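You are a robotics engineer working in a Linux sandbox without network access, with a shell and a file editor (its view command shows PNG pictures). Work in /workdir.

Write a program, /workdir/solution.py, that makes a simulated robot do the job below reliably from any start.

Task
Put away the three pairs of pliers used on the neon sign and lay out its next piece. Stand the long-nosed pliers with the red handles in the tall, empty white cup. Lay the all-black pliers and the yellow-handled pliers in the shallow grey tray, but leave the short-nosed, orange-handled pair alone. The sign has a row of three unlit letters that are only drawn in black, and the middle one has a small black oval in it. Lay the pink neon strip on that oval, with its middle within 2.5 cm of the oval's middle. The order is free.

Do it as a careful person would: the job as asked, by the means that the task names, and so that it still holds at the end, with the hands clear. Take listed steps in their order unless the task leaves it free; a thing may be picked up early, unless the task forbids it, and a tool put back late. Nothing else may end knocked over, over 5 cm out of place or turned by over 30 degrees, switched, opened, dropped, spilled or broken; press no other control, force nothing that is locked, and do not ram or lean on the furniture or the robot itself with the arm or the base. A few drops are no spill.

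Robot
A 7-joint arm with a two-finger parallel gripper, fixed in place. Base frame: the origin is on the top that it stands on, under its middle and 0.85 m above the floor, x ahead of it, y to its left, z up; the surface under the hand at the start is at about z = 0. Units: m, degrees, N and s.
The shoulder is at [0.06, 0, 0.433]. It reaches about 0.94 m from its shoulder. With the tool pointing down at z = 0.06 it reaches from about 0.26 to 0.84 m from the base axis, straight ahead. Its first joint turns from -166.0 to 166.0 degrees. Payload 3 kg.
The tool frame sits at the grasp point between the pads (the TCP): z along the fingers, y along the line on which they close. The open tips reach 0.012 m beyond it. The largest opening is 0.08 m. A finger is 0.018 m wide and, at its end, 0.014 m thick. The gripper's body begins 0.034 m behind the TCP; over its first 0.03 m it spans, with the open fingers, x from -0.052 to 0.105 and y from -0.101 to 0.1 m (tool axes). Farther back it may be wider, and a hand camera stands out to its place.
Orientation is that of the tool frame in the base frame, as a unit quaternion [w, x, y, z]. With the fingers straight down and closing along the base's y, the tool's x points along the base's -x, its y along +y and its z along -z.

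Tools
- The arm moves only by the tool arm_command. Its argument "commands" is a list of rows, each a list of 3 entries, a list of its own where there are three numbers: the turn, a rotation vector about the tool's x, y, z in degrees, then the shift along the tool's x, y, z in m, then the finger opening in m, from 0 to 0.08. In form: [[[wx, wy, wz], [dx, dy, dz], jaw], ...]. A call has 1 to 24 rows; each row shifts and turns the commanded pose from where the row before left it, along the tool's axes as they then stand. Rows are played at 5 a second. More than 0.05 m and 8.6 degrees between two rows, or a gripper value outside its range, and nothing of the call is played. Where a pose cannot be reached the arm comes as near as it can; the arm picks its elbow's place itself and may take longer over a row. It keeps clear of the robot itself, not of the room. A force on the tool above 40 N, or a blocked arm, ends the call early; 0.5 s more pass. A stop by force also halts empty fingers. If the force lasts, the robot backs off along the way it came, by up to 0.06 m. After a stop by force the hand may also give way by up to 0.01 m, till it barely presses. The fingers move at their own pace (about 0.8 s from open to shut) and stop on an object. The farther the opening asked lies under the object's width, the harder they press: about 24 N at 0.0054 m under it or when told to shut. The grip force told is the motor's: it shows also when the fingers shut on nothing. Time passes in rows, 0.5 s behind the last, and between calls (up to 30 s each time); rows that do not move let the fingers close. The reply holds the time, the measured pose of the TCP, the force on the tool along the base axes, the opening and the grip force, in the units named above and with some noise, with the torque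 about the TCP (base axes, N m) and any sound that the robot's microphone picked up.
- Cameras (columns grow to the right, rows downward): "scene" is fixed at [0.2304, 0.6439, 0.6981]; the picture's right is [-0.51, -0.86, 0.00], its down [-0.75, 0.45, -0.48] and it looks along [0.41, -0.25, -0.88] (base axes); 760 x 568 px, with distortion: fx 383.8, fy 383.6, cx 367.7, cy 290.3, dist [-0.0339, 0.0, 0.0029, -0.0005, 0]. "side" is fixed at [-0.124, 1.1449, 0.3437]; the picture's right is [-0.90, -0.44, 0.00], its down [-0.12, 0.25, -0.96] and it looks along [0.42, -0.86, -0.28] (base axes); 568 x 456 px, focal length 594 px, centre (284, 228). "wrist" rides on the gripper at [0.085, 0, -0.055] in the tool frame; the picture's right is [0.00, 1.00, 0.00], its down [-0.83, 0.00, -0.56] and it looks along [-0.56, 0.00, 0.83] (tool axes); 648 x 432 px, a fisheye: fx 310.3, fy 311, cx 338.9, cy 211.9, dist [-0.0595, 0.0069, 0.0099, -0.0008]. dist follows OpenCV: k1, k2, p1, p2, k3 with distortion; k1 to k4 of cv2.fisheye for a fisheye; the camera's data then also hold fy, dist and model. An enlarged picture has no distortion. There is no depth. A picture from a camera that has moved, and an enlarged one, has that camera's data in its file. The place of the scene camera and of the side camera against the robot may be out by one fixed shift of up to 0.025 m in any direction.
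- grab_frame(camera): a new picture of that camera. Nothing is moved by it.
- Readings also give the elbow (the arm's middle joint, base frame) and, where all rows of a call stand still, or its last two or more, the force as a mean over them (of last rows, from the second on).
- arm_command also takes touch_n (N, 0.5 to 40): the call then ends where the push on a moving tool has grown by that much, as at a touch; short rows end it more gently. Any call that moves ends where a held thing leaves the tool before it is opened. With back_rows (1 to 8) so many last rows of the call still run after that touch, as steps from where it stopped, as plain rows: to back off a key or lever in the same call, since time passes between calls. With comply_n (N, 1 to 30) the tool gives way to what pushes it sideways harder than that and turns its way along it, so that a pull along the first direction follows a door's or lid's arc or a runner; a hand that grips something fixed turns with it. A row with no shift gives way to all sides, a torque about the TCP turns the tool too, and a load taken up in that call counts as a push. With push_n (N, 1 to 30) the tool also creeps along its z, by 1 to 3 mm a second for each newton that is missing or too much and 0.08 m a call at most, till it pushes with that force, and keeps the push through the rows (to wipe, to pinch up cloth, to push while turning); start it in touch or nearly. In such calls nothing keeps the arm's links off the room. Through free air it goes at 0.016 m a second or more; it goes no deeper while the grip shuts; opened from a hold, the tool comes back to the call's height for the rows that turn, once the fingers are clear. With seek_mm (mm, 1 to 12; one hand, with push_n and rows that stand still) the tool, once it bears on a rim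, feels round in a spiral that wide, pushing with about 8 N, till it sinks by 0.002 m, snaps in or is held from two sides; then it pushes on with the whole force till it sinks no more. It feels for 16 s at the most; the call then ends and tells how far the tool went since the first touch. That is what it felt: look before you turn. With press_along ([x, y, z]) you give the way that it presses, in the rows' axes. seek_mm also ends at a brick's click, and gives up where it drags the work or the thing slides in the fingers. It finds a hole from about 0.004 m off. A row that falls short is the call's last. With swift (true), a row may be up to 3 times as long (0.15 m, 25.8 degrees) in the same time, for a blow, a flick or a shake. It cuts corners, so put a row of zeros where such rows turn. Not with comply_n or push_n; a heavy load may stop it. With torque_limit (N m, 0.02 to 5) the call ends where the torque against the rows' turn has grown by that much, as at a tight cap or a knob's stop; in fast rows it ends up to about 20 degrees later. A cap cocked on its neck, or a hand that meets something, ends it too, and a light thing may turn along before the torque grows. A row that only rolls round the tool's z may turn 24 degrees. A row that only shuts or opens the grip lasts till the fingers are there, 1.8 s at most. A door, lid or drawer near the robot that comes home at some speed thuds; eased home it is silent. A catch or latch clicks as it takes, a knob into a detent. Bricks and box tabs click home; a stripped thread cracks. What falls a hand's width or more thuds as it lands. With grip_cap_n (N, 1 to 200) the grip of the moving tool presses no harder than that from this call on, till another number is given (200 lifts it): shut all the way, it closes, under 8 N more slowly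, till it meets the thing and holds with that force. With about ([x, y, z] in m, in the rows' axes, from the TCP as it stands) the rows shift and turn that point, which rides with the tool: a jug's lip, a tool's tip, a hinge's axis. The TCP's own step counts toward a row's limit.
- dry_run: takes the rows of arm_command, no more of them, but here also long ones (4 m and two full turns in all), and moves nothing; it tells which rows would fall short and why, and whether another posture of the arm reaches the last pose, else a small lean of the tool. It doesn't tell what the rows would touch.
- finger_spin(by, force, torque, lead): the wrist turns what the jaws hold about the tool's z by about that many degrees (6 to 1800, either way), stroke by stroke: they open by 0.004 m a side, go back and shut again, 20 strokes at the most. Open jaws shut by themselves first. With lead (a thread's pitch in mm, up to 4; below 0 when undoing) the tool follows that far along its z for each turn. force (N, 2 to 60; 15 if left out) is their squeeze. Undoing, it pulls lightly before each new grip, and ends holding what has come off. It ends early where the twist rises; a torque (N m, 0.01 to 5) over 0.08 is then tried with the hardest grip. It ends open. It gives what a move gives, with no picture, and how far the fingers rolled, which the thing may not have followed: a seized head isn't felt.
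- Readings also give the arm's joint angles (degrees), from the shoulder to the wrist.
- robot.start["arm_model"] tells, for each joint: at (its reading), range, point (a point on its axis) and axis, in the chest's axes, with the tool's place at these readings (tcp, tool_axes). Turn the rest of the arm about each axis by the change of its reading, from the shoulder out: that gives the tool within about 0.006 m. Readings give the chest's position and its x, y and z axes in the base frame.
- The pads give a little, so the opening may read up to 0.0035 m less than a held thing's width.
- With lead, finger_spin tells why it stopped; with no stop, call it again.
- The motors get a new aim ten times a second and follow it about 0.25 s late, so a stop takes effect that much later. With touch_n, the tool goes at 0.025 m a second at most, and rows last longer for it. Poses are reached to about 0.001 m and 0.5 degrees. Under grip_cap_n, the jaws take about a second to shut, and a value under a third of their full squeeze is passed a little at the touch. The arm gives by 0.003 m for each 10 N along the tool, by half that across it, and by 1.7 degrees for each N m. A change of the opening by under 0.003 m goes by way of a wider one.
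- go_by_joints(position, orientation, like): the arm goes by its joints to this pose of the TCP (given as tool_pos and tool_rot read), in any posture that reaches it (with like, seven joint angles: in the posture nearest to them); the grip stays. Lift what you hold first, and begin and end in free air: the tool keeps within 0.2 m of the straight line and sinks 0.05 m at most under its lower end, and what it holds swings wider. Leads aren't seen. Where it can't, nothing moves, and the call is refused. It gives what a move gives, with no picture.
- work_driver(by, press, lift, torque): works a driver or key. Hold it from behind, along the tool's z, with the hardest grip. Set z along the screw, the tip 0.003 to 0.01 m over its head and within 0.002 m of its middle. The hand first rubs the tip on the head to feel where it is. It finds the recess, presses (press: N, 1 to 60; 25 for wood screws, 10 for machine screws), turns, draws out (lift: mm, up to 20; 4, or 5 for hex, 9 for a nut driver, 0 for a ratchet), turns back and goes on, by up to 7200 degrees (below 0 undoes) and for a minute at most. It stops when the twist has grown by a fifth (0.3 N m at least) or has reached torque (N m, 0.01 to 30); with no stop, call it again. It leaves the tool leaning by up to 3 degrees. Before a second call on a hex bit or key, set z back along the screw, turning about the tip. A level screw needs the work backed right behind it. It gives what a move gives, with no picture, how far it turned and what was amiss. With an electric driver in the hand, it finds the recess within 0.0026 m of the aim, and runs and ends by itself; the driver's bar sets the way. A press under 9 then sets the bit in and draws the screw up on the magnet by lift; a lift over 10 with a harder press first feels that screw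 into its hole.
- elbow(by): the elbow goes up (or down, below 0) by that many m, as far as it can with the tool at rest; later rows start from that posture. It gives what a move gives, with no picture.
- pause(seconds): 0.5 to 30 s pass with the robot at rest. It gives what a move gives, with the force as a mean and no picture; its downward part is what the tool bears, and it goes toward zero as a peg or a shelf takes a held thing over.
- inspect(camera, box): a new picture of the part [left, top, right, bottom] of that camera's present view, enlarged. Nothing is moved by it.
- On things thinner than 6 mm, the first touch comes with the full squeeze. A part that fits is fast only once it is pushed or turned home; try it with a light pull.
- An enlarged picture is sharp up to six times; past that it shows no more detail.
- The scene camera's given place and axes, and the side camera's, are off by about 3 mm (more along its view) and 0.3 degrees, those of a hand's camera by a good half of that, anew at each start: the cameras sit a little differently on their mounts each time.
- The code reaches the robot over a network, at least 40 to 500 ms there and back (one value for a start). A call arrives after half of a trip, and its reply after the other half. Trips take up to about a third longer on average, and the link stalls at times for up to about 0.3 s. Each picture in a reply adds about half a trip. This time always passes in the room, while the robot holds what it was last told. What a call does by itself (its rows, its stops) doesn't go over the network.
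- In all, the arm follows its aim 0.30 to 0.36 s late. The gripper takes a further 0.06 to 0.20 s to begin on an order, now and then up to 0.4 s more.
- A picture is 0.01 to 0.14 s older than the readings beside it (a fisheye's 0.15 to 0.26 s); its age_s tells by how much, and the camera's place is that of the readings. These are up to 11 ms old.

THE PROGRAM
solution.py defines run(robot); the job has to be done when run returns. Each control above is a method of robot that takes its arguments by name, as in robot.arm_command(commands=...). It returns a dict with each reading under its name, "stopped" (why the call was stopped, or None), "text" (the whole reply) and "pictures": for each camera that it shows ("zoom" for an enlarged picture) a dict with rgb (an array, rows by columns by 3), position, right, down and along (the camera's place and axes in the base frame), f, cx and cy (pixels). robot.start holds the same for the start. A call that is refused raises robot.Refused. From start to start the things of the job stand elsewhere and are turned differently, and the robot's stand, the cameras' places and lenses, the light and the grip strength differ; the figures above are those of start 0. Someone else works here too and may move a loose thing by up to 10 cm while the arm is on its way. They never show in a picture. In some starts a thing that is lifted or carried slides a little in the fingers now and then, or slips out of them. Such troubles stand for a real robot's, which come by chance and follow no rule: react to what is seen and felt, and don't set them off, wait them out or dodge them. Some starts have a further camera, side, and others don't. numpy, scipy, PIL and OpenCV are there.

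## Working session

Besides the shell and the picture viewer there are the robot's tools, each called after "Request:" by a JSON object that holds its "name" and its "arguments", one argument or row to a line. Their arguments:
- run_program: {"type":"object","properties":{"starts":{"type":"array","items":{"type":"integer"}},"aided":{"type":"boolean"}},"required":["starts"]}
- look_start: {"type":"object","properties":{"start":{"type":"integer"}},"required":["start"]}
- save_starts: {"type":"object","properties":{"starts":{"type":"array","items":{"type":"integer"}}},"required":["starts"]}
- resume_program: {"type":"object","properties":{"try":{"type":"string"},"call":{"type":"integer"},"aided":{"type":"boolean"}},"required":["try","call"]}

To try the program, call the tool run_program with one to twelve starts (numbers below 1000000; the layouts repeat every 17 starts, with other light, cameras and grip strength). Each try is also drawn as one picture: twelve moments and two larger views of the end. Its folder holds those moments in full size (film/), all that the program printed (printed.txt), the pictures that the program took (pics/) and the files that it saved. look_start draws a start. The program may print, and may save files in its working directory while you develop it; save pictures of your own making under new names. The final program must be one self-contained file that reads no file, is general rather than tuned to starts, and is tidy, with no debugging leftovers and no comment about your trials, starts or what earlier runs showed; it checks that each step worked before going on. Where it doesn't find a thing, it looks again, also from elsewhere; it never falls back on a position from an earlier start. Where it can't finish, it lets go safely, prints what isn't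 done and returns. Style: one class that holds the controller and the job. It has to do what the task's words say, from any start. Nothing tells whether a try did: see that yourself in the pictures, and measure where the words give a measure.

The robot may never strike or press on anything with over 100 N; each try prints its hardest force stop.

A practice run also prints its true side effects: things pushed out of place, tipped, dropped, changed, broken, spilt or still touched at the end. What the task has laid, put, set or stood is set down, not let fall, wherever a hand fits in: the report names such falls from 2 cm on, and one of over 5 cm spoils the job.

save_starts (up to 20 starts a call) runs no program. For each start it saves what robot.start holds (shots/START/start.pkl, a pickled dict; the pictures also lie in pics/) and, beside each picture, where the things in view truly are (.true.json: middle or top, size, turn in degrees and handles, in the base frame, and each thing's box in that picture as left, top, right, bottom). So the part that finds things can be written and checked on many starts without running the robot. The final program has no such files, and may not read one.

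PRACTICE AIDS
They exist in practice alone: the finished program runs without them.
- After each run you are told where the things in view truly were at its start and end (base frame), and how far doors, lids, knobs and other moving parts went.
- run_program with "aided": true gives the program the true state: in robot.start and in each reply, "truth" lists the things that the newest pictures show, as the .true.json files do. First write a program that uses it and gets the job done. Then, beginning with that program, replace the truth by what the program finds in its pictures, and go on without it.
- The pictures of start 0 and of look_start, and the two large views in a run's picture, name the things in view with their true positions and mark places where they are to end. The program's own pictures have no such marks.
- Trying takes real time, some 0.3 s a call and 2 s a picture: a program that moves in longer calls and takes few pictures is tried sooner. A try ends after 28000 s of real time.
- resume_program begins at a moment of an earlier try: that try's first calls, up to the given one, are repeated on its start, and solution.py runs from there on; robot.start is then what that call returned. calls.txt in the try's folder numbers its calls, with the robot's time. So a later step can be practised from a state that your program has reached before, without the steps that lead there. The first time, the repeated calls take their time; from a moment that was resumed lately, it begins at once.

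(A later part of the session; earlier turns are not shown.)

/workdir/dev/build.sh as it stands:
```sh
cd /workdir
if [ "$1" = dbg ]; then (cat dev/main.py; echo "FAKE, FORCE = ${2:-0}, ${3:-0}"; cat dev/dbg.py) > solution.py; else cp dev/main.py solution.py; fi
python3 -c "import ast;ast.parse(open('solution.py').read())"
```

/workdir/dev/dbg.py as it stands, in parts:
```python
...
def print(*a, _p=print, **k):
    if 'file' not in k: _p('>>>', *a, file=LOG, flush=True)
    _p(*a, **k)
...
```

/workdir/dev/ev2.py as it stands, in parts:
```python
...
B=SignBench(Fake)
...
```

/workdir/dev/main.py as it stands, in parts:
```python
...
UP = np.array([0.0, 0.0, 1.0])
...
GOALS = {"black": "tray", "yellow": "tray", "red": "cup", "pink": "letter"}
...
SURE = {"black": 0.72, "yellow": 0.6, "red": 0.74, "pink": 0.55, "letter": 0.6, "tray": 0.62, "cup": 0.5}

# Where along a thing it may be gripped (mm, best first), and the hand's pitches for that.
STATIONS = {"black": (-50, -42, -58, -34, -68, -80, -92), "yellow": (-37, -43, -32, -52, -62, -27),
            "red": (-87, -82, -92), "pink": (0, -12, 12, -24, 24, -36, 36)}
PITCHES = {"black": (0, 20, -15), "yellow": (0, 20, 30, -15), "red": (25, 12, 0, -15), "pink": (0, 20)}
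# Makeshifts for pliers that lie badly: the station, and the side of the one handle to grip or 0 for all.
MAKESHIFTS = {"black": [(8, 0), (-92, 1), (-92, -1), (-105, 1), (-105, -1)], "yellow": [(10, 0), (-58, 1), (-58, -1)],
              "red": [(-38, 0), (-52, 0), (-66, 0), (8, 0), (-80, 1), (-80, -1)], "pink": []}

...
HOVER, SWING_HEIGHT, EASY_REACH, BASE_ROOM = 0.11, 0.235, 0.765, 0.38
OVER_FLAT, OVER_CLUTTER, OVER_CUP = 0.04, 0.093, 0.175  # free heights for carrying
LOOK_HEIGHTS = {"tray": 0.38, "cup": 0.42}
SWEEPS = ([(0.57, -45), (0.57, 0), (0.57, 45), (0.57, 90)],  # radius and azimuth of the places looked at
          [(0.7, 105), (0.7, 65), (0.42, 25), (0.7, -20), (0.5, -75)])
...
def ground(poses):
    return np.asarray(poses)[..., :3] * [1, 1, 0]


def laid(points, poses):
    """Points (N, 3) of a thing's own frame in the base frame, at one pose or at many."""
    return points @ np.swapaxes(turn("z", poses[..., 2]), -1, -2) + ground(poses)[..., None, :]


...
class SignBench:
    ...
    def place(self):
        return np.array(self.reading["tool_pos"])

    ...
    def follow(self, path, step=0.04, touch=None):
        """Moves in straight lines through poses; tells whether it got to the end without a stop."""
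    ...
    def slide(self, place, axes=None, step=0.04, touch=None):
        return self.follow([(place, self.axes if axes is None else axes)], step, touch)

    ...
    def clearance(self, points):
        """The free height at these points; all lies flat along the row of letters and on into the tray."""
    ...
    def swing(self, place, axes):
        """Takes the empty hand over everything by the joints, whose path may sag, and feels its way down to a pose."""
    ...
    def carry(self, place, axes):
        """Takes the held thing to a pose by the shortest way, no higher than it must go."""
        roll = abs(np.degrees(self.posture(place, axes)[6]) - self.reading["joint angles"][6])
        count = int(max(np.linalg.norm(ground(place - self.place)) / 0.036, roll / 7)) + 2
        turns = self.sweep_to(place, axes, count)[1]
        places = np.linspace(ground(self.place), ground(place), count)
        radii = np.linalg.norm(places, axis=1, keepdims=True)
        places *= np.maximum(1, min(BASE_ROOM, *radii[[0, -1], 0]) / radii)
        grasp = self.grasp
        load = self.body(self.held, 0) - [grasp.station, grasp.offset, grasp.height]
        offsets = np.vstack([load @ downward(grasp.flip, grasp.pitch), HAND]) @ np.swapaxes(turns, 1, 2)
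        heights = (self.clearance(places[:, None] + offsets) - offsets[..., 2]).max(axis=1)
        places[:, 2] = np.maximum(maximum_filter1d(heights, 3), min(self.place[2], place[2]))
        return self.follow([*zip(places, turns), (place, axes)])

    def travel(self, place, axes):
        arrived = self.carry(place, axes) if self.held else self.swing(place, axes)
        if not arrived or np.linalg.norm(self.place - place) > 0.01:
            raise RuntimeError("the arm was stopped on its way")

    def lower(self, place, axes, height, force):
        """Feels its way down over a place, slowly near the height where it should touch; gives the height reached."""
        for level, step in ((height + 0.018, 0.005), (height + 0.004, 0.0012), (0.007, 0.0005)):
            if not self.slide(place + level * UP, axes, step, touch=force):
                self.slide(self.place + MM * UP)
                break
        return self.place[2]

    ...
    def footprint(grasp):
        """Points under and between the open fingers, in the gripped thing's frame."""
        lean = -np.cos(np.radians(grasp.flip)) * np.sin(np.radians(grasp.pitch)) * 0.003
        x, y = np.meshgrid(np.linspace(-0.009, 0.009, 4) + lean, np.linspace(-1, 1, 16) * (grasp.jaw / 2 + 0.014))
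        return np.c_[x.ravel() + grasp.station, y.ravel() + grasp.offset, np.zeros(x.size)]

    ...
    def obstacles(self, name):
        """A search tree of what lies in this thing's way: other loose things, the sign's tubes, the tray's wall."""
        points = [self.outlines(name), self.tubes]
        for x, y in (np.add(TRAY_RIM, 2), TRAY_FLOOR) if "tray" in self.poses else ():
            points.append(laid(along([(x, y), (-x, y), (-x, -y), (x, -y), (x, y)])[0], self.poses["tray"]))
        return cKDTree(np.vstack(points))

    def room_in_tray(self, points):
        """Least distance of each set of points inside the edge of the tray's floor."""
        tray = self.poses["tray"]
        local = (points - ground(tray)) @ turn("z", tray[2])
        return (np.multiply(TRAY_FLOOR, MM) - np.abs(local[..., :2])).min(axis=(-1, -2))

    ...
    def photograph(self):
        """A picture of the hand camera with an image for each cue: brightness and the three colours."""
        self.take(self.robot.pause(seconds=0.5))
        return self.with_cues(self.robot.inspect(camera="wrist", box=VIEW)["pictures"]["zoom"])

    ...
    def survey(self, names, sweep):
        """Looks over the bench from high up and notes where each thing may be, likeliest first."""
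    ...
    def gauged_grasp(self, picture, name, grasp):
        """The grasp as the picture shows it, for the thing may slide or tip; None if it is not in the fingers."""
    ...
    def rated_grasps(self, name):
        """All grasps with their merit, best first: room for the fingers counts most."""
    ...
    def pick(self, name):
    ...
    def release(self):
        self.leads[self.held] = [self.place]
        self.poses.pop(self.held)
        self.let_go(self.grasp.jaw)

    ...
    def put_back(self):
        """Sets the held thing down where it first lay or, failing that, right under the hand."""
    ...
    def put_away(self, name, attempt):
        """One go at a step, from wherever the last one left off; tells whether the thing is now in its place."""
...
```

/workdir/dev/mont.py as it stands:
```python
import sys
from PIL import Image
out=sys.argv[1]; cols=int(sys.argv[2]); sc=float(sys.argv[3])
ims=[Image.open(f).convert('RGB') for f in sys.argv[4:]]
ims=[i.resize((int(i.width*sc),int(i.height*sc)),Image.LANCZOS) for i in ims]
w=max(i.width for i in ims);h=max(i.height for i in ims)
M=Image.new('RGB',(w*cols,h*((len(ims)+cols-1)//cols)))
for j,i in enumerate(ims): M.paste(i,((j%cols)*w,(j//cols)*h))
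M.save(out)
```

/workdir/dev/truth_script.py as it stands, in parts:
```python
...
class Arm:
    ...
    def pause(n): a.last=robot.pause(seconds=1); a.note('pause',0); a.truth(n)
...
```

View /workdir/dev/a.png

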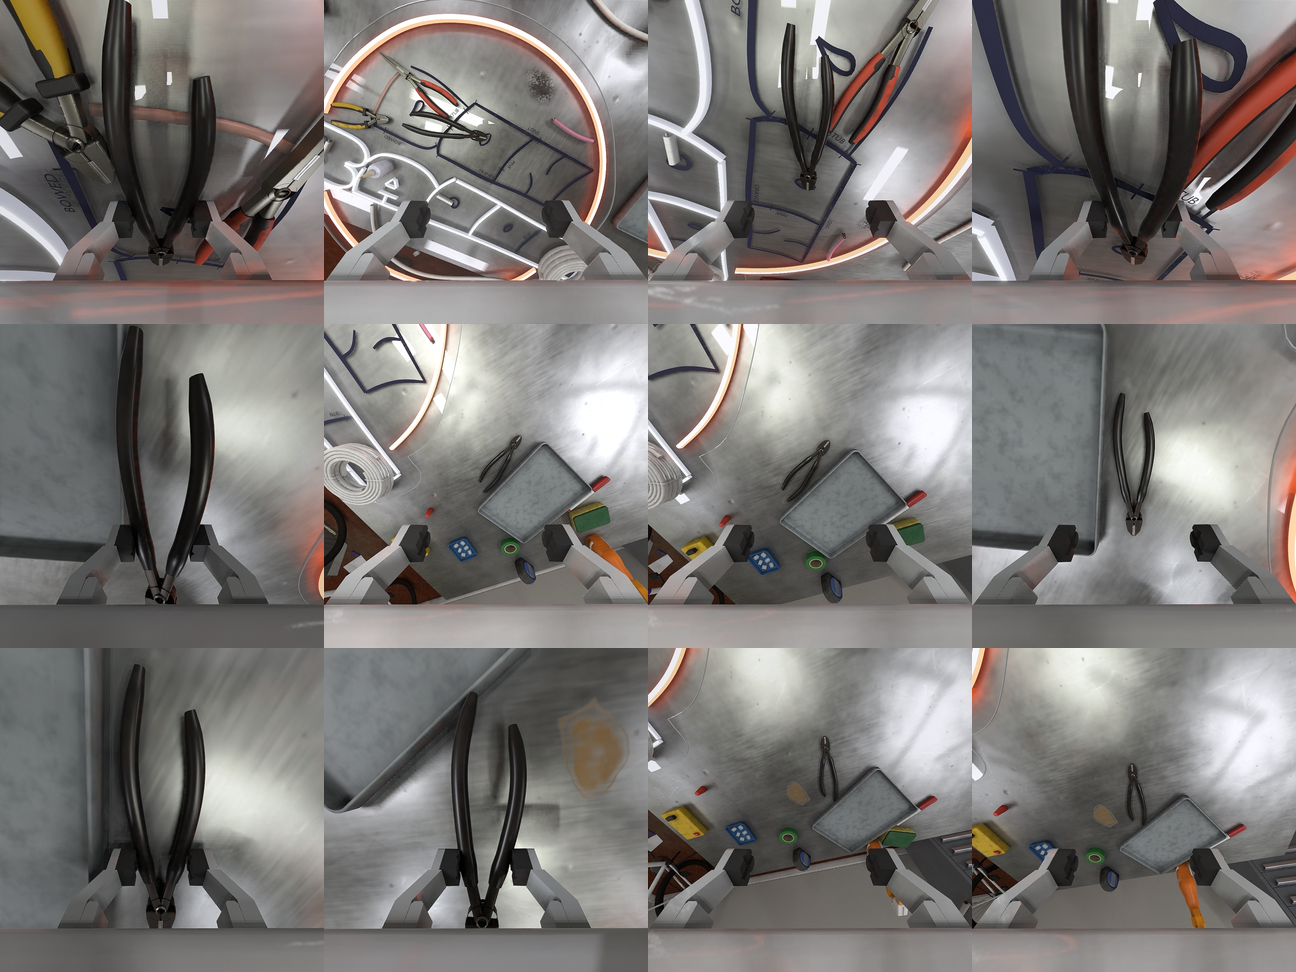

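```bash
cd /workdir/dev; python3 mont.py a.png 4 0.5 $(ls /workdir/runs/026_start143/pics/*zoom.png | sed -n '7p;10,16p') $(ls /workdir/runs/026_start147/pics/*zoom.png | sed -n '7p;10,16p'); cd ..; cat > solution.py <<'E'
import numpy as np
def run(robot):
    r = robot.grab_frame(camera="wrist")
    s = robot.start
    print(s["tool_pos"], s["tool_rot"], s["width"], s["grip_force"])
    for t in r.get("truth") or []:
        if t["name"] in ("black side pliers", "tray for cut strokes"):
            print({k: v for k, v in t.items() if k not in ("box", "handles")})
E
grep -h "GAUGE.*held" runs/01[2-9]_*/log.txt runs/021_*/log.txt | awk '{for(i=1;i<=NF;i++) if($i=="tip") t=$(i+1); if (t>8||t<-8) print $2, t}' | sort | uniq -c | tr '\n' ';'; grep -h "TRUE \(black\|yellow\)" runs/01[2-9]_*/log.txt runs/021_*/log.txt | python3 -c "
import sys,re,json
for l in sys.stdin:
    v=json.loads(re.search(r'(\[.*?\])',l)[1])
    if v[2]>0.02 and 4<v[4]<170: print(l.split()[1],v)"
```

```text
      1 black 14.0;      1 pink -11.0;black [0.522, 0.011, 0.032, 82.0, 15.0]
black [0.398, 0.713, 0.079, -157.0, 53.0]
yellow [0.757, -0.06, 0.304, 20.0, 10.0]
yellow [0.588, 0.507, 0.302, 64.0, 10.0]
yellow [0.586, 0.506, 0.264, 64.0, 10.0]
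yellow [0.584, 0.505, 0.302, 63.0, 10.0]
black [0.5, 0.111, 0.036, 68.0, 25.0]
yellow [0.35, 0.722, 0.1, -122.0, 6.0]
yellow [0.499, 0.583, 0.104, 140.0, 7.0]
yellow [0.573, 0.487, 0.314, 63.0, 9.0]
yellow [0.501, 0.578, 0.105, 134.0, 9.0]
yellow [0.352, 0.726, 0.097, -122.0, 10.0]
yellow [0.359, 0.717, 0.1, -151.0, 5.0]
yellow [0.409, 0.718, 0.131, -149.0, 8.0]
yellow [0.408, 0.719, 0.102, -149.0, 8.0]
yellow [0.408, 0.714, 0.034, -149.0, 8.0]
yellow [0.354, 0.671, 0.026, 65.0, 6.0]
yellow [0.372, 0.691, 0.025, 37.0, 5.0]
yellow [0.418, 0.717, 0.058, -148.0, 8.0]
yellow [0.417, 0.713, 0.033, -148.0, 8.0]
black [0.437, 0.684, 0.043, -151.0, 23.0]
black [0.442, 0.686, 0.026, -150.0, 11.0]
black [0.439, 0.678, 0.026, -150.0, 5.0]
yellow [0.718, 0.224, 0.049, 25.0, 7.0]
yellow [0.721, 0.229, 0.025, 24.0, 7.0]
```

View /workdir/dev/a.png

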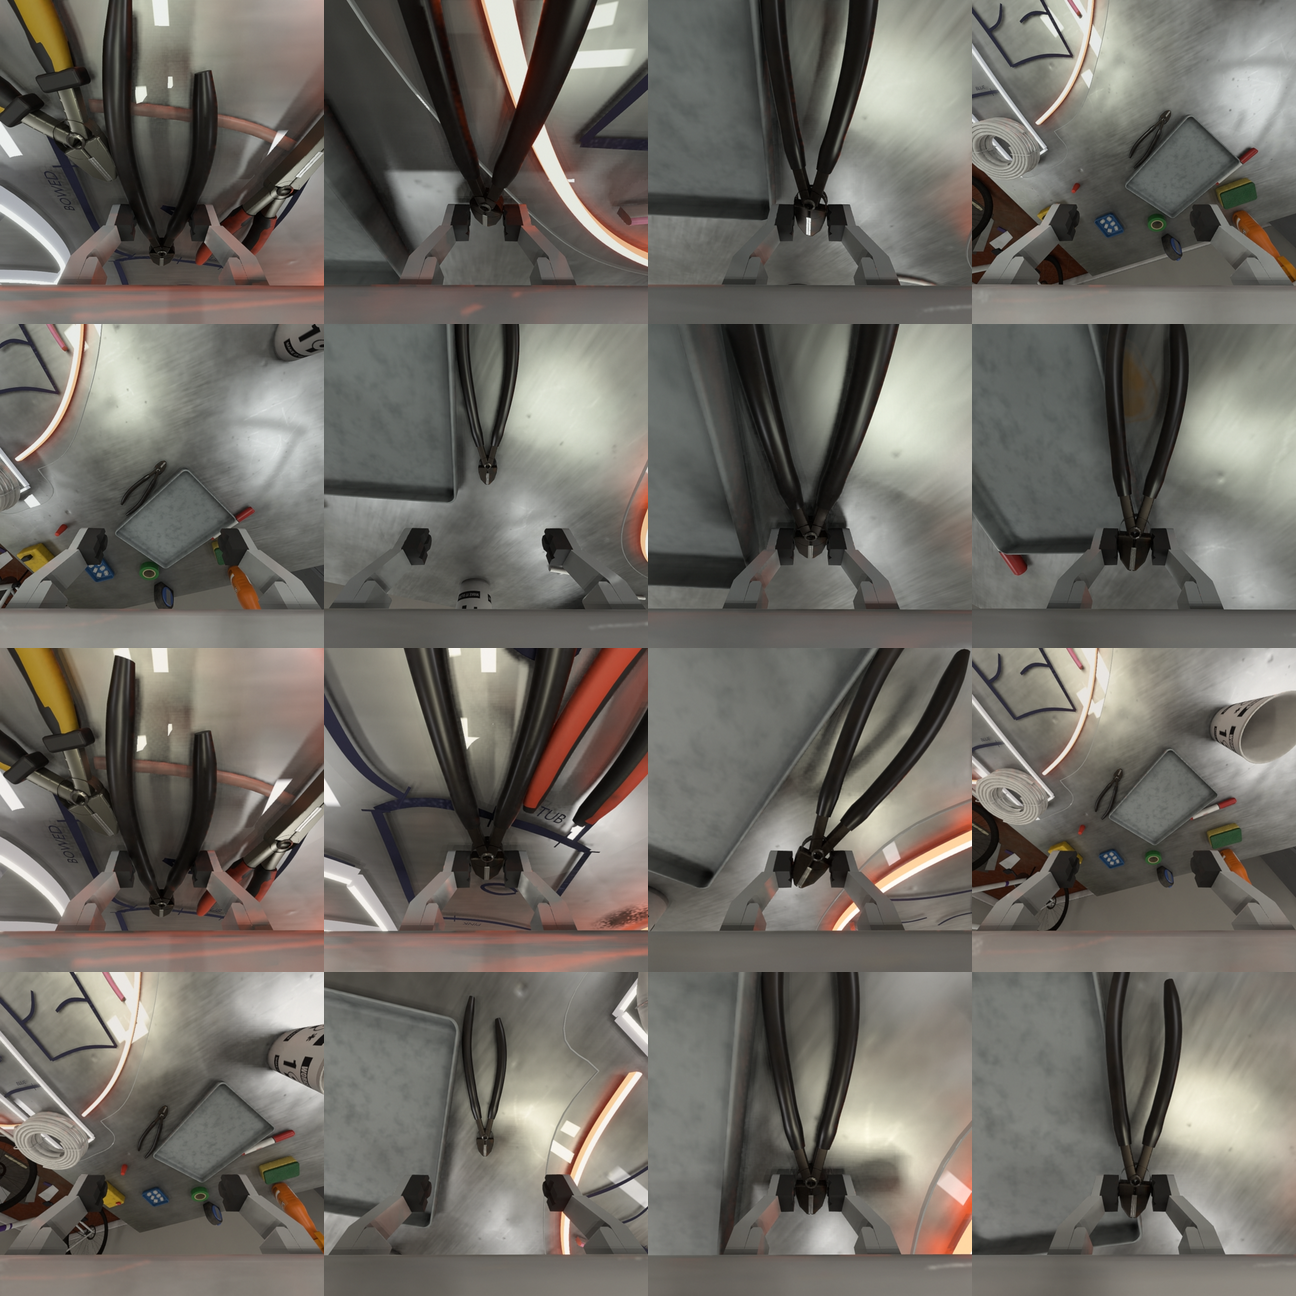

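Request:
{"name": "resume_program", "arguments": {
  "try": "026_start146",
  "call": 54,
  "aided": true
}}

```text
start 146: the program ran to its end; ended at 155 s after 1 calls; force stops 0; side effects: stroke tray was pushed out of place; layout marker was pushed out of place; pliers black is still touched; pliers black arm is still touched; picture: runs/027_start146/film.png
truly, at the start (base frame, m): long nose pliers middle [0.45, 0.056, 0.009], turned -104.0 degrees; white pen cup top [0.094, 0.47, 0.004], turned -32.0 degrees; black side pliers middle [0.528, 0.043, 0.009], turned 87.0 degrees; tray for cut strokes top [0.413, 0.7, 0.003], turned 90.0 degrees; yellow and black pliers middle [0.578, -0.029, 0.009], turned 113.0 degrees; pink neon piece middle [0.397, 0.378, 0.01], turned 90.0 degrees; upper letter outline top [0.485, 0.242, 0.004], turned 90.0 degrees; length of soft neon flex middle [0.186, 0.289, 0.005]
truly, at the end (base frame, m): long nose pliers middle [0.451, 0.055, 0.009], turned -103.0 degrees; white pen cup top [0.094, 0.47, 0.004], turned -32.0 degrees; black side pliers middle [0.378, 0.718, 0.049], turned -151.0 degrees; tray for cut strokes top [0.345, 0.836, 0.003], turned 112.0 degrees; yellow and black pliers middle [0.579, -0.029, 0.009], turned 112.0 degrees; pink neon piece middle [0.397, 0.378, 0.01], turned 90.0 degrees; upper letter outline top [0.485, 0.242, 0.004], turned 90.0 degrees; moving handle of the black side pliers middle [0.388, 0.703, 0.053], turned to -0.0 degrees (shut 0.0, open 32.0); marker pen middle [0.202, 0.896, 0.008], turned -157.0 degrees; glue cap middle [0.63, 0.75, 0.017], turned 90.0 degrees; insulating tape middle [0.47, 0.99, 0.01], turned 90.0 degrees; sponge middle [0.21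, 0.98, 0.016]; dish for end caps top [0.62, 0.93, 0.004], turned 90.0 degrees; neon flex coil middle [0.706, 0.569, 0.039], turned 90.0 degrees; tape measure middle [0.46, 1.1, 0.033], turned 110.0 degrees; battery strip tester middle [0.76, 0.83, 0.02], turned 90.0 degrees
truly, parts that move: moving handle of the black side pliers turns from 0 (shut) to 32 (open) degrees: 0 at the start, 0 to 0 on the way, -0 at the end; moving handle of the long nose pliers turns from 0 (shut) to 32 (open) degrees: 0 at the start, 0 to 0 on the way, -0 at the end; moving handle of the yellow and black pliers turns from 0 (shut) to 32 (open) degrees: -0 at the start, -0 to -0 on the way, 0 at the end; segment turns from -60 (shut) to 60 (open) degrees: 0 at the start, 0 to 0 on the way, 0 at the end; temperature dial turns from 0 (shut) to 270 (open) degrees: 180 at the start, 180 to 180 on the way, 180 at the end; soldering station switch turns from -12 (shut) to 12 (open) degrees: 12 at the start, 12 to 12 on the way, 12 at the end; small spray bottle trigger turns from 0 (shut) to 20 (open) degrees: -0 at the start, -0 to -0 on the way, -0 at the end
[0.3644, 0.7022, 0.0565] [0.001, 0.965, 0.262, 0.0] 0.0354 27.3
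{'name': 'black side pliers', 'centre': [0.378, 0.718, 0.048], 'size': [0.178, 0.038, 0.01], 'yaw': -151.0, 'tilt': 23, 'foot_top_z': [0.013, 0.084]}
{'name': 'tray for cut strokes', 'top': [0.345, 0.836, 0.003], 'size': [0.18, 0.24], 'yaw': 112.0}
```

```bash
cd /workdir; sh dev/build.sh; grep -l "GRASP \(black\|yellow\) \[0.0" runs/*/log.txt | tr '\n' ' '; echo; for f in $(grep -l "GRASP black \[0.0" runs/*/log.txt | tail -4); do echo == $f; grep -A32 -m2 "GRASP black \[0.0" $f | grep "TRUE black\|GAUGE\|>>>\|TOUCH\|GRASP" | cut -c1-130 | head -14; done; grep -n -A22 "def carry" dev/main_017.py
```

```text
runs/014_start3/log.txt runs/017_start116/log.txt 
276:    def carry(self, place, axes):
277-        """Takes the held thing to a pose by the shortest way, no higher than it must go."""
278-        roll = abs(np.degrees(self.posture(place, axes)[6]) - self.reading["joint angles"][6])
279-        count = int(max(np.linalg.norm(ground(place - self.place)) / 0.036, roll / 7)) + 2
280-        turns = self.sweep_to(place, axes, count)[1]
281-        places = np.linspace(ground(self.place), ground(place), count)
282-        radii = np.linalg.norm(places, axis=1, keepdims=True)
283-        places *= np.maximum(1, min(BASE_ROOM, *radii[[0, -1], 0]) / radii)
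284-        grasp = self.grasp
285-        load = (self.body(self.held, 0) - [grasp.station, grasp.offset, grasp.height]) @ downward(grasp.flip, grasp.pitch)
286-        heights = self.clearance(places) - (load @ turns[:, 2].T).min(axis=0)
287-        places[:, 2] = np.maximum(heights, min(self.place[2], place[2]))
288-        return self.follow([*zip(places, turns), (place, axes)])
289-
290-    def travel(self, place, axes):
291-        arrived = self.carry(place, axes) if self.held else self.swing(place, axes)
292-        if not arrived or np.linalg.norm(self.place - place) > 0.01:
293-            raise RuntimeError("the arm was stopped on its way")
294-
295-    def lower(self, place, axes, height, force):
296-        """Feels its way down over a place, slowly near the height where it should touch; gives the height reached."""
297-        for level, step in ((height + 0.018, 0.005), (0.007, 0.0012)):
298-            if not self.slide(place + level * UP, axes, step, touch=force):
```

```bash
cd /workdir/dev; cat ev2.py | head -30; cat data.py | head -40; cat t10.py | head -30; grep -h "GRASP black" /workdir/runs/01[6-9]*/log.txt /workdir/runs/021*/log.txt | awk '{print $3,$5,$6}' | sort | uniq -c; grep -h "GRASP yellow" /workdir/runs/01[6-9]*/log.txt /workdir/runs/021*/log.txt | awk '{print $3,$5,$6}' | sort | uniq -c
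```

```text
import sys,time
from data import *
from main import *
import main
class Fake: start=pickle.load(open('/workdir/shots/0/start.pkl','rb'))
B=SignBench(Fake)
def cases(runs,name,every=1):
    seen=set()
    for run in runs:
        for f,T,n,w in shots(run):
            if name not in T: continue
            p=json.load(open(f.replace('.png','.json')));p={k:np.array(v) for k,v in p.items()};t=T[name]
            key=(run,)+tuple(np.round(np.r_[p['position']*30,t[:2]*100]))
            if key in seen: continue
            seen.add(key)
            ends=[(0,),(0,)] if name in('tray','cup') else {'black':(.02,-.13),'yellow':(0,-.09),'red':(-.02,-.1),'pink':(-.05,.05)}[name]
            if t[3]<0.045 and all(inview(p,np.r_[t[:2],t[3]]+e*heading(t[2])) for e in ends) and np.linalg.norm(p['position'][:2]-t[:2])<0.45: yield run,n,f,t,p['position'][2]
if __name__=='__main__':
  name=sys.argv[1]
  for run,n,f,t,z in cases(sys.argv[2].split(','),name):
    p=B.with_cues(load(f));t0=time.time()
    r=[B.fit(p,name,c) for g in ((0,) if z>.5 else (0,8)) for c in B.candidates(p,name,t,0.2 if z<.5 else .4,g)]
    r=sorted([x for x in r if B.has_hue(p,name,x[1])],key=lambda x:-x[0])
    ok=lambda x:np.linalg.norm(x[1][:2]-t[:2])<0.025 and abs(wrapped((x[1][2]-t[2])*(2 if name=='pink' else 1)))<20
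    good=[x for x in r if ok(x)];bad=[x for x in r if not ok(x)]
    s=f'{run[1:3]}/{run[9:]} #{n} z{z:.2f} '
    if good:
        q,pose=good[0];e=(pose[:2]-t[:2])@turn('z',t[2])[:2,:2]*1e3
        q2,p2=B.fit(p,name,pose,False)
        s+=f'{q:.2f} e({e[0]:.0f},{e[1]:.0f}) g{pose[3]:.0f} free {q2:.2f} l{p2[4]*1e3:.0f} t{p2[5]:.0f}'
import re,glob,json,pickle,os,numpy as np
from geo import load
OFF={'black':((0.528,-0.007,87),(0.524,0.055,88.2)),'yellow':((0.578,-0.079,113),(0.56,-0.051,110.8)),'red':((0.45,0.006,-104),(0.453,-0.016,-101.6)),'pink':((0.397,0.328,90),(0.397,0.328,90)),'tray':((0.412,0.65,90),(0.412,0.65,0)),'cup':((0,0,0),(0,0,0))}
def own(name,v):
    (cx,cy,cyaw),(px,py,pyaw)=OFF[name]; a=np.radians(v[3]-cyaw); d=np.array([px-cx,py-cy])
    return np.array([v[0]+d[0]*np.cos(a)-d[1]*np.sin(a),v[1]+d[0]*np.sin(a)+d[1]*np.cos(a),pyaw+v[3]-cyaw,v[2],v[4]])
def shots(run):
    """(path, truths, call number, width)"""
    pics=sorted(glob.glob(f'/workdir/runs/{run}/pics/*zoom.png'),key=lambda f:int(os.path.basename(f).split('_')[0]));T={};out=[];k=0;w=0.08
    for line in open(f'/workdir/runs/{run}/log.txt'):
        m=re.match(r'\s+TRUE (\w+) (\[.*?\])',line)
        if m:
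            T[m[1]]=own(m[1],json.loads(m[2]))
            if out and last=='pic': out[-1][1][m[1]]=T[m[1]]
            continue
        m=re.match(r'#(\d+) PIC',line); last='pic' if m else ''
        if m and k<len(pics): out.append((pics[k],dict(T),int(m[1]),w)); k+=1
        m=re.search(r' w ([\d.]+)',line)
        if m: w=float(m[1])
    return out
def inview(p,xyz,margin=30):
    d=np.array(xyz)-p['position'];z=d@p['along']
    u,v=d@p['right']/z*p['f']+p['cx'],d@p['down']/z*p['f']+p['cy']
    return z>0 and margin<u<648-margin and margin<v<540
from ev2 import *
import re
# carry heights for the nominal picks
for cup in ((.163,.507),(.182,.643),(.015,.585)):
    B.poses={'letter':np.array([.4965,.171,90,0,0]),'tray':np.array([.412,.65,0,0,0]),'cup':np.array([*cup,0,0,0]),
      'black':np.array([.524,.055,88,0,0]),'yellow':np.array([.56,-.051,110.8,0,0]),'red':np.array([.453,-.016,258,0,0]),'pink':np.array([.397,.328,90,0,0])}
    for name in GOALS:
        B.held=None;g=B.plan_grasp(name);pl,ax=B.hand_at(B.poses[name],g);pl=pl+.047*UP
        B.reading={'tool_pos':pl,'tool_rot':np.roll(Rotation.from_matrix(ax).as_quat(),1),'joint angles':np.degrees(B.posture(pl,ax))}
        B.held,B.grasp=name,g
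        P=B.plan_insertion(g) if name=='red' else B.plan_release(name,g)
        B.follow=lambda path:print(name,g.flip,g.pitch,P.place.round(2)[:2],[int(p[2]*1e3) for p,_ in path])
        B.carry(P.place+(P.height+(CUP_HEIGHT+.025 if name=='red' else OVER_FLAT))*UP,P.axes)
        if name in('black','yellow'):
            yaw=np.degrees(np.arctan2(*(P.axes@downward(g.flip,g.pitch)[0])[1::-1]));B.poses[name]=np.r_[(P.place-g.station*heading(yaw))[:2],yaw,0,0]
     58 [-0.05, 0.0, 0.0,
      1 [-0.027, 0.0, 0.0,
     22 [-0.032, 0.0, 0.0,
     50 [-0.037, 0.0, 0.0,
      2 [-0.052, 0.0, 0.0,
      2 [-0.062, 0.0, 0.0,
      1 [0.01, 0.0, 0.0,
```

```bash
cd /workdir; cat > dev/exp_com.py <<'E'


class Exp(SignBench):
    def wrench(self, n=14):
        rs = [self.robot.pause(seconds=0.5) for _ in range(n)]
        return np.mean([r["force"] for r in rs], 0), np.mean([r["torque"] for r in rs], 0)
    def tilt(self, key):
        for t in self.robot.grab_frame(camera="wrist")["truth"]:
            if t["name"] == key: return t.get("tilt"), t.get("foot_top_z"), t["centre"]
    def work(self):
        self.survey(list(SURE), SWEEPS[0]); self.homes = dict(self.poses)
        for name, key, stations in (("black", "black side pliers", (-50, -58, -66, -76, 8)), ("yellow", "yellow and black pliers", (-37, 10))):
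            for st in stations:
                STATIONS[name], MAKESHIFTS[name] = (st,), []
                try:
                    self.pick(name)
                    self.slide(ground(self.place) + 0.2 * UP, step=0.02)
                    axes, g = self.axes, self.grasp
                    f, t = self.wrench()
                    seen = self.gauged_grasp(self.photograph(), name, g)
                    print(name, st, "grasp", np.round(g[:4], 3), "f", (f @ axes).round(2), "t", (t @ axes).round(3), self.tilt(key), "gauge", seen and np.round(seen[:4], 3), self.reading["width"], self.reading["grip_force"])
                    self.lower(ground(self.place), self.axes, self.grasp.height, 3); print("  down", self.place, self.tilt(key)); self.release()
                    if st == stations[0]:
                        self.slide(ground(self.place) + 0.2 * UP); f, t = self.wrench(); print("  empty f", (f @ axes).round(2), "t", (t @ axes).round(3))
                except (RuntimeError, LookupError) as e:
                    print(name, st, e)
                    if self.held: self.put_back()
def run(robot):
    Exp(robot).work()
E
cat dev/main.py dev/exp_com.py > solution.py; cd dev; python3 - <<'E'
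from ev2 import *
B.poses={'letter':np.array([.4965,.171,90,0,0]),'tray':np.array([.412,.65,0,0,0]),'cup':np.array([.1,.6,0,0,0]),
      'black':np.array([.524,.055,88,0,0]),'yellow':np.array([.56,-.051,110.8,0,0]),'red':np.array([.453,-.016,258,0,0]),'pink':np.array([.397,.328,90,0,0])}
T=B.obstacles('black')
for st in (-42,-50,-54,-58,-62,-66,-72,-80,-92):
    main.STATIONS['black']=(st,);main.MAKESHIFTS['black']=[]
    m,g=B.rated_grasps('black')[0];print(st,round(m,2),np.round(g[:6],3),T.query(laid(B.footprint(g),B.poses['black']))[0].min().round(4))
E
```

```text
-42 4.3 [-0.042  0.     0.     0.     0.039  0.049] 0.0044
-50 4.95 [-0.05   0.     0.     0.     0.041  0.051] 0.0065
-54 4.95 [-0.054  0.     0.     0.     0.043  0.053] 0.0071
-58 4.95 [-0.058  0.     0.     0.     0.044  0.054] 0.0084
-62 4.95 [-0.062  0.     0.     0.     0.045  0.055] 0.0058
-66 3.05 [-0.066  0.     0.     0.     0.047  0.057] 0.0031
-72 0.57 [ -0.072   0.      0.    -15.      0.048   0.06 ] 0.0026
-80 -3.71 [-0.08   0.     0.     0.     0.049  0.059] 0.0013
-92 -4.07 [-0.092  0.     0.     0.     0.051  0.057] 0.001
```

Request:
{"name": "run_program", "arguments": {
  "starts": [134],
  "aided": true
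}}

```text
start 134: the program ran to its end; ended at 585 s after 333 calls; force stops 0; side effects: pliers black was dropped, not set down; picture: runs/028_start134/film.png
truly, at the start (base frame, m): long nose pliers middle [0.45, 0.006, 0.009], turned -104.0 degrees; white pen cup top [0.067, 0.562, 0.004], turned 20.0 degrees; black side pliers middle [0.528, -0.007, 0.009], turned 87.0 degrees; tray for cut strokes top [0.412, 0.65, 0.003], turned 90.0 degrees; yellow and black pliers middle [0.578, -0.079, 0.009], turned 113.0 degrees; pink neon piece middle [0.397, 0.328, 0.01], turned 90.0 degrees; upper letter outline top [0.485, 0.193, 0.004], turned 90.0 degrees; moving handle of the long nose pliers middle [0.471, 0.022, 0.009], turned to 0.0 degrees (shut 0.0, open 32.0); moving handle of the black side pliers middle [0.51, -0.006, 0.009], turned to 0.0 degrees (shut 0.0, open 32.0); soldering iron middle [0.398, -0.223, 0.107], turned -54.0 degrees; glue bottle middle [0.65, 0.0, 0.044], turned 110.0 degrees; moving handle of the yellow and black pliers middle [0.563, -0.092, 0.009], turned to -0.0 degrees (shut 0.0, open 32.0); longer bendable neon piece middle [0.666, 0.132, 0.01], turned 84.0 degrees; segment middle [0.667, 0.145, 0.01], turned to 0.0 degrees (shut -60.0, open 60.0); neon sign middle [0.622, 0.176, 0.008], turned 90.0 degrees; segment middle [0.668, 0.155, 0.01], turned to 0.0 degrees (shut -60.0, open 60.0)
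truly, at the end (base frame, m): long nose pliers middle [0.447, 0.003, 0.009], turned -102.0 degrees; white pen cup top [0.067, 0.562, 0.004], turned 20.0 degrees; black side pliers middle [0.531, 0.097, 0.009], turned 92.0 degrees; tray for cut strokes top [0.412, 0.65, 0.003], turned 90.0 degrees; yellow and black pliers middle [0.576, -0.08, 0.009], turned 111.0 degrees; pink neon piece middle [0.397, 0.328, 0.01], turned 90.0 degrees; upper letter outline top [0.485, 0.193, 0.004], turned 90.0 degrees; moving handle of the yellow and black pliers middle [0.559, -0.093, 0.009], turned to 0.0 degrees (shut 0.0, open 32.0); glue bottle middle [0.654, 0.002, 0.044], turned 110.0 degrees; moving handle of the long nose pliers middle [0.467, 0.02, 0.009], turned to -0.0 degrees (shut 0.0, open 32.0); shorter bendable neon piece middle [0.654, -0.128, 0.01], turned -10.0 degrees; segment middle [0.664, -0.129, 0.01], turned to -0.0 degrees (shut -60.0, open 60.0); moving handle of the black side pliers middle [0.508, 0.097, 0.009], turned to 3.2 degrees (shut 0.0, open 32.0); segment middle [0.672, -0.131, 0.01], turned to -0.0 degrees (shut -60.0, open 60.0); segment middle [0.68, -0.132, 0.01], turned to -0.0 degrees (shut -60.0, open 60.0); soldering iron middle [0.398, -0.223, 0.107], turned -54.0 degrees
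truly, parts that move: moving handle of the long nose pliers turns from 0 (shut) to 32 (open) degrees: 0 at the start, 0 to 0 on the way, -0 at the end; moving handle of the black side pliers turns from 0 (shut) to 32 (open) degrees: 0 at the start, 0 to 3.2 on the way, 3.2 at the end; moving handle of the yellow and black pliers turns from 0 (shut) to 32 (open) degrees: -0 at the start, -0 to 0.1 on the way, 0 at the end; segment turns from -60 (shut) to 60 (open) degrees: 0 at the start, 0 to 0 on the way, 0 at the end; segment turns from -60 (shut) to 60 (open) degrees: 0 at the start, 0 to 0 on the way, 0 at the end; segment turns from -60 (shut) to 60 (open) degrees: 0 at the start, 0 to 0 on the way, 0 at the end; segment turns from -60 (shut) to 60 (open) degrees: -0 at the start, -0 to -0 on the way, -0 at the end; segment turns from -60 (shut) to 60 (open) degrees: -0 at the start, -0 to -0 on the way, -0 at the end
black -50 grasp [-0.05  0.    0.    0.  ] f [-0.07  0.09  2.04] t [ 0.006 -0.022 -0.006] (0, [0.186, 0.196], [0.528, -0.008, 0.191]) gauge [-0.055  0.     0.     0.   ] 0.039 30.2
  down [0.522  0.0009 0.0178] (0, [0.004, 0.015], [0.529, -0.008, 0.01])
  empty f [ 0.2  -0.09 -0.06] t [ 0.002  0.007 -0.009]
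black -58 grasp [-0.06   0.     0.    -2.214] f [0.03 0.26 2.21] t [ 0.004 -0.006 -0.001] (0, [0.187, 0.198], [0.529, -0.007, 0.193]) gauge [-0.062  0.     0.    -2.214] 0.0426 30.1
  down [ 0.522  -0.008   0.0178] (0, [0.004, 0.015], [0.529, -0.006, 0.009])
black -66 grasp [-0.065  0.     0.    -3.083] f [-0.09  0.07  2.24] t [ 0.006 -0.004 -0.005] (0, [0.187, 0.198], [0.527, -0.007, 0.192]) gauge [-0.068  0.     0.    -3.083] 0.0439 30.2
  down [ 0.5211 -0.0135  0.018 ] (0, [0.005, 0.015], [0.528, -0.007, 0.01])
black -76 the fingers did not get round it
black 8 grasp [0.011 0.    0.    0.   ] f [0.04 0.02 2.29] t [ 0.007 -0.074  0.   ] (68, [0.047, 0.218], [0.526, 0.032, 0.132]) gauge None 0.0226 29.1
  down [0.5244 0.0613 0.1568] (67, [0.004, 0.174], [0.527, 0.032, 0.089])
yellow -37 grasp [-0.039  0.     0.     0.   ] f [-0.19 -0.08  1.03] t [-0.008 -0.012  0.007] (0, [0.187, 0.197], [0.577, -0.08, 0.192]) gauge [-0.038  0.     0.     0.   ] 0.0445 30.4
  down [ 0.5711 -0.0837  0.0177] (0, [0.005, 0.015], [0.576, -0.079, 0.01])
  empty f [-0.1  -0.07  0.07] t [-0.008  0.002  0.   ]
yellow 10 grasp [0.009 0.    0.    0.   ] f [-0.09  0.17  0.82] t [-0.001 -0.056  0.002] (1, [0.187, 0.198], [0.575, -0.079, 0.192]) gauge [0.01 0.   0.   0.  ] 0.0199 30.0
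  down [ 0.5536 -0.0406  0.0174] (0, [0.004, 0.015], [0.575, -0.08, 0.01])
```

```bash
cd /workdir; cmp dev/main.py dev/main_026.py; python3 - <<'E'
s=open('dev/main.py').read()
def rep(a,b):
    global s
    assert s.count(a)==1,(s.count(a),a)
    s=s.replace(a,b)
rep('''# Where along a thing it may be gripped (mm, best first), and the hand's pitches for that.
STATIONS = {"black": (-50, -42, -58, -34, -68, -80, -92),''','''# Where along a thing it may be gripped (mm, best first), and the hand's pitches for that.
# The black pliers are heavy and stay level only when held near their balance point.
STATIONS = {"black": (-62, -57, -67, -51, -73, -45, -81),''')
rep('''MAKESHIFTS = {"black": [(8, 0), (-92, 1), (-92, -1), (-105, 1), (-105, -1)], "yellow": [(10, 0), (-58, 1), (-58, -1)],
              "red":''','''MAKESHIFTS = {"black": [(-70, 1), (-70, -1), (-80, 1), (-80, -1), (-38, 0), (-89, 0)],
              "yellow": [(10, 0), (-58, 1), (-58, -1)],
              "red":''')
rep('OVER_FLAT, OVER_CLUTTER, OVER_CUP = 0.04,','OVER_FLAT, OVER_CLUTTER, OVER_CUP = 0.046,')
rep('''        """Takes the held thing to a pose by the shortest way, no higher than it must go."""''',
    '''        """Takes the held thing over a place by the shortest way, no higher than it must go."""''')
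rep('''        heights = (self.clearance(places[:, None] + offsets) - offsets[..., 2]).max(axis=1)
        places[:, 2] = np.maximum(maximum_filter1d(heights, 3), min(self.place[2], place[2]))
        return self.follow([*zip(places, turns), (place, axes)])

    def travel(self, place, axes):
        arrived = self.carry(place, axes) if self.held else self.swing(place, axes)
        if not arrived or np.linalg.norm(self.place - place) > 0.01:
''','''        points = places[:, None] + offsets
        heights = maximum_filter1d((self.clearance(points) - offsets[..., 2]).max(axis=1), 3)
        places[:, 2] = np.maximum(heights, min(self.place[2], place[2]))
        places[-1, 2] = max(places[-1, 2], place[2])
        if GOALS[self.held] == "tray":  # sagging pliers would sweep it away, so they are looked at before its wall
            by_tray = self.room_in_tray(points[:, :len(load), None]).max(axis=1) > -0.03
            halt = max(0, np.argmax(by_tray) - 1)
            if not self.follow([*zip(places[:halt + 1], turns)]):
                return False
            places, turns = places[halt:], turns[halt:]
            seen = self.gauged_grasp(self.photograph(), self.held, grasp)
            if seen is None or abs(seen.pitch - grasp.pitch) > 6:
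                places[:, 2] = places[:, 2].clip(OVER_FLAT + np.linalg.norm(load, axis=1).max())
        return self.follow([*zip(places, turns)])

    def travel(self, place, axes):
        arrived = self.carry(place, axes) if self.held else self.swing(place, axes)
        if not arrived or np.linalg.norm(ground(self.place - place)) > 0.01 or self.place[2] < place[2] - 0.01:
''')
open('dev/main.py','w').write(s)
E
cat > dev/exp_com.py <<'E'


class Exp(SignBench):
    def tilt(self, key):
        for t in self.robot.grab_frame(camera="wrist")["truth"]:
            if t["name"] == key: return t.get("tilt"), t.get("foot_top_z"), t["centre"], t["yaw"]
    def work(self):
        self.survey(list(SURE), SWEEPS[0]); self.homes = dict(self.poses)
        print(self.put_away("yellow", 0))
        for name, key, stations in (("black", "black side pliers", ((-62, 0), (-70, 1), (-70, -1), (-80, 1), (-80, -1), (-38, 0), (-89, 0))),):
            for st in stations:
                STATIONS[name], MAKESHIFTS[name] = (), [st]
                try:
                    self.pick(name)
                    self.slide(ground(self.place) + 0.15 * UP, step=0.02)
                    p = self.place
                    self.follow([(p + [0, 0.15, 0], self.axes), (p, self.axes)])
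                    g = self.grasp
                    seen = self.gauged_grasp(self.photograph(), name, g)
                    print(name, st, "grasp", np.round(g[:4], 3), self.tilt(key), "gauge", seen and np.round(seen[:4], 3), self.reading["width"], self.reading["grip_force"])
                    self.lower(ground(self.place), self.axes, self.grasp.height, 3); print("  down", self.place, self.tilt(key)); self.release()
                except (RuntimeError, LookupError) as e:
                    print(name, st, e)
                    if self.held: self.put_back()
import builtins
def run(robot):
    STATIONS["black"] = STATIONS["black"]
    e = Exp(robot)
    old = e.reach_left
    e.reach_left = lambda points, other: np.zeros(len(points))
    e.work()
E
cat dev/main.py dev/exp_com.py > solution.py; python3 -c "import ast;ast.parse(open('solution.py').read())"
```

```text
(no output)
```

Request:
{"name": "run_program", "arguments": {
  "starts": [134],
  "aided": true
}}

```text
start 134: the program crashed; ended at 61 s after 20 calls; force stops 0; side effects: iron cord is still touched; picture: runs/029_start134/film.png
truly, at the start (base frame, m): long nose pliers middle [0.45, 0.006, 0.009], turned -104.0 degrees; white pen cup top [0.067, 0.562, 0.004], turned 20.0 degrees; black side pliers middle [0.528, -0.007, 0.009], turned 87.0 degrees; tray for cut strokes top [0.412, 0.65, 0.003], turned 90.0 degrees; yellow and black pliers middle [0.578, -0.079, 0.009], turned 113.0 degrees; pink neon piece middle [0.397, 0.328, 0.01], turned 90.0 degrees; upper letter outline top [0.485, 0.193, 0.004], turned 90.0 degrees; moving handle of the long nose pliers middle [0.471, 0.022, 0.009], turned to 0.0 degrees (shut 0.0, open 32.0); moving handle of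 the black side pliers middle [0.51, -0.006, 0.009], turned to 0.0 degrees (shut 0.0, open 32.0); soldering iron middle [0.398, -0.223, 0.107], turned -54.0 degrees; glue bottle middle [0.65, 0.0, 0.044], turned 110.0 degrees; moving handle of the yellow and black pliers middle [0.563, -0.092, 0.009], turned to -0.0 degrees (shut 0.0, open 32.0); longer bendable neon piece middle [0.666, 0.132, 0.01], turned 84.0 degrees; segment middle [0.667, 0.145, 0.01], turned to 0.0 degrees (shut -60.0, open 60.0); neon sign middle [0.622, 0.176, 0.008], turned 90.0 degrees; segment middle [0.668, 0.155, 0.01], turned to 0.0 degrees (shut -60.0, open 60.0)
truly, at the end (base frame, m): long nose pliers middle [0.45, 0.006, 0.009], turned -104.0 degrees; white pen cup top [0.067, 0.562, 0.004], turned 20.0 degrees; black side pliers middle [0.528, -0.007, 0.009], turned 87.0 degrees; tray for cut strokes top [0.412, 0.65, 0.003], turned 90.0 degrees; yellow and black pliers middle [0.578, -0.079, 0.009], turned 113.0 degrees; pink neon piece middle [0.397, 0.328, 0.01], turned 90.0 degrees; upper letter outline top [0.485, 0.193, 0.004], turned 90.0 degrees; moving handle of the yellow and black pliers middle [0.563, -0.092, 0.009], turned to -0.0 degrees (shut 0.0, open 32.0); shorter bendable neon piece middle [0.654, -0.128, 0.01], turned -10.0 degrees; segment middle [0.664, -0.129, 0.01], turned to -0.0 degrees (shut -60.0, open 60.0); segment middle [0.672, -0.131, 0.01], turned to -0.0 degrees (shut -60.0, open 60.0); segment middle [0.68, -0.132, 0.01], turned to -0.0 degrees (shut -60.0, open 60.0); glue bottle middle [0.65, 0.0, 0.044], turned 110.0 degrees; moving handle of the black side pliers middle [0.51, -0.006, 0.009], turned to 0.0 degrees (shut 0.0, open 32.0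); soldering iron middle [0.398, -0.223, 0.106], turned -54.0 degrees; moving handle of the long nose pliers middle [0.471, 0.022, 0.009], turned to 0.0 degrees (shut 0.0, open 32.0)
truly, parts that move: moving handle of the long nose pliers turns from 0 (shut) to 32 (open) degrees: 0 at the start, 0 to 0 on the way, 0 at the end; moving handle of the black side pliers turns from 0 (shut) to 32 (open) degrees: 0 at the start, 0 to 0 on the way, 0 at the end; moving handle of the yellow and black pliers turns from 0 (shut) to 32 (open) degrees: -0 at the start, -0 to -0 on the way, -0 at the end; segment turns from -60 (shut) to 60 (open) degrees: 0 at the start, 0 to 0 on the way, 0 at the end; segment turns from -60 (shut) to 60 (open) degrees: 0 at the start, 0 to 0 on the way, 0 at the end; temperature dial turns from 0 (shut) to 270 (open) degrees: 180 at the start, 180 to 180 on the way, 180 at the end; soldering station switch turns from -12 (shut) to 12 (open) degrees: 12 at the start, 12 to 12 on the way, 12 at the end; segment turns from -60 (shut) to 60 (open) degrees: 0 at the start, 0 to 0 on the way, 0 at the end
Traceback (most recent call last):
  File "solution.py", line 993, in run
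    e.work()
    ~~~~~~^^
  File "solution.py", line 971, in work
    print(self.put_away("yellow", 0))
          ~~~~~~~~~~~~~^^^^^^^^^^^^^
  File "solution.py", line 911, in put_away
    self.pick(name)
    ~~~~~~~~~^^^^^^
  File "solution.py", line 788, in pick
    self.travel(place + HOVER * UP, axes)
    ~~~~~~~~~~~^^^^^^^^^^^^^^^^^^^^^^^^^^
  File "solution.py", line 320, in travel
    raise RuntimeError("the arm was stopped on its way")
RuntimeError: the arm was stopped on its way
```

```bash
cd /workdir; python3 - <<'E'
s=open('dev/exp_com.py').read()
s=s.replace('''        print(self.put_away("yellow", 0))
''','''        self.pick("black"); self.homes["black"] = self.poses["letter"] + [0.01, 0.14, 0, 0, 0]; self.put_back()
''')
open('dev/exp_com.py','w').write(s)
E
cat dev/main.py dev/exp_com.py > solution.py
```

```text
(no output)
```

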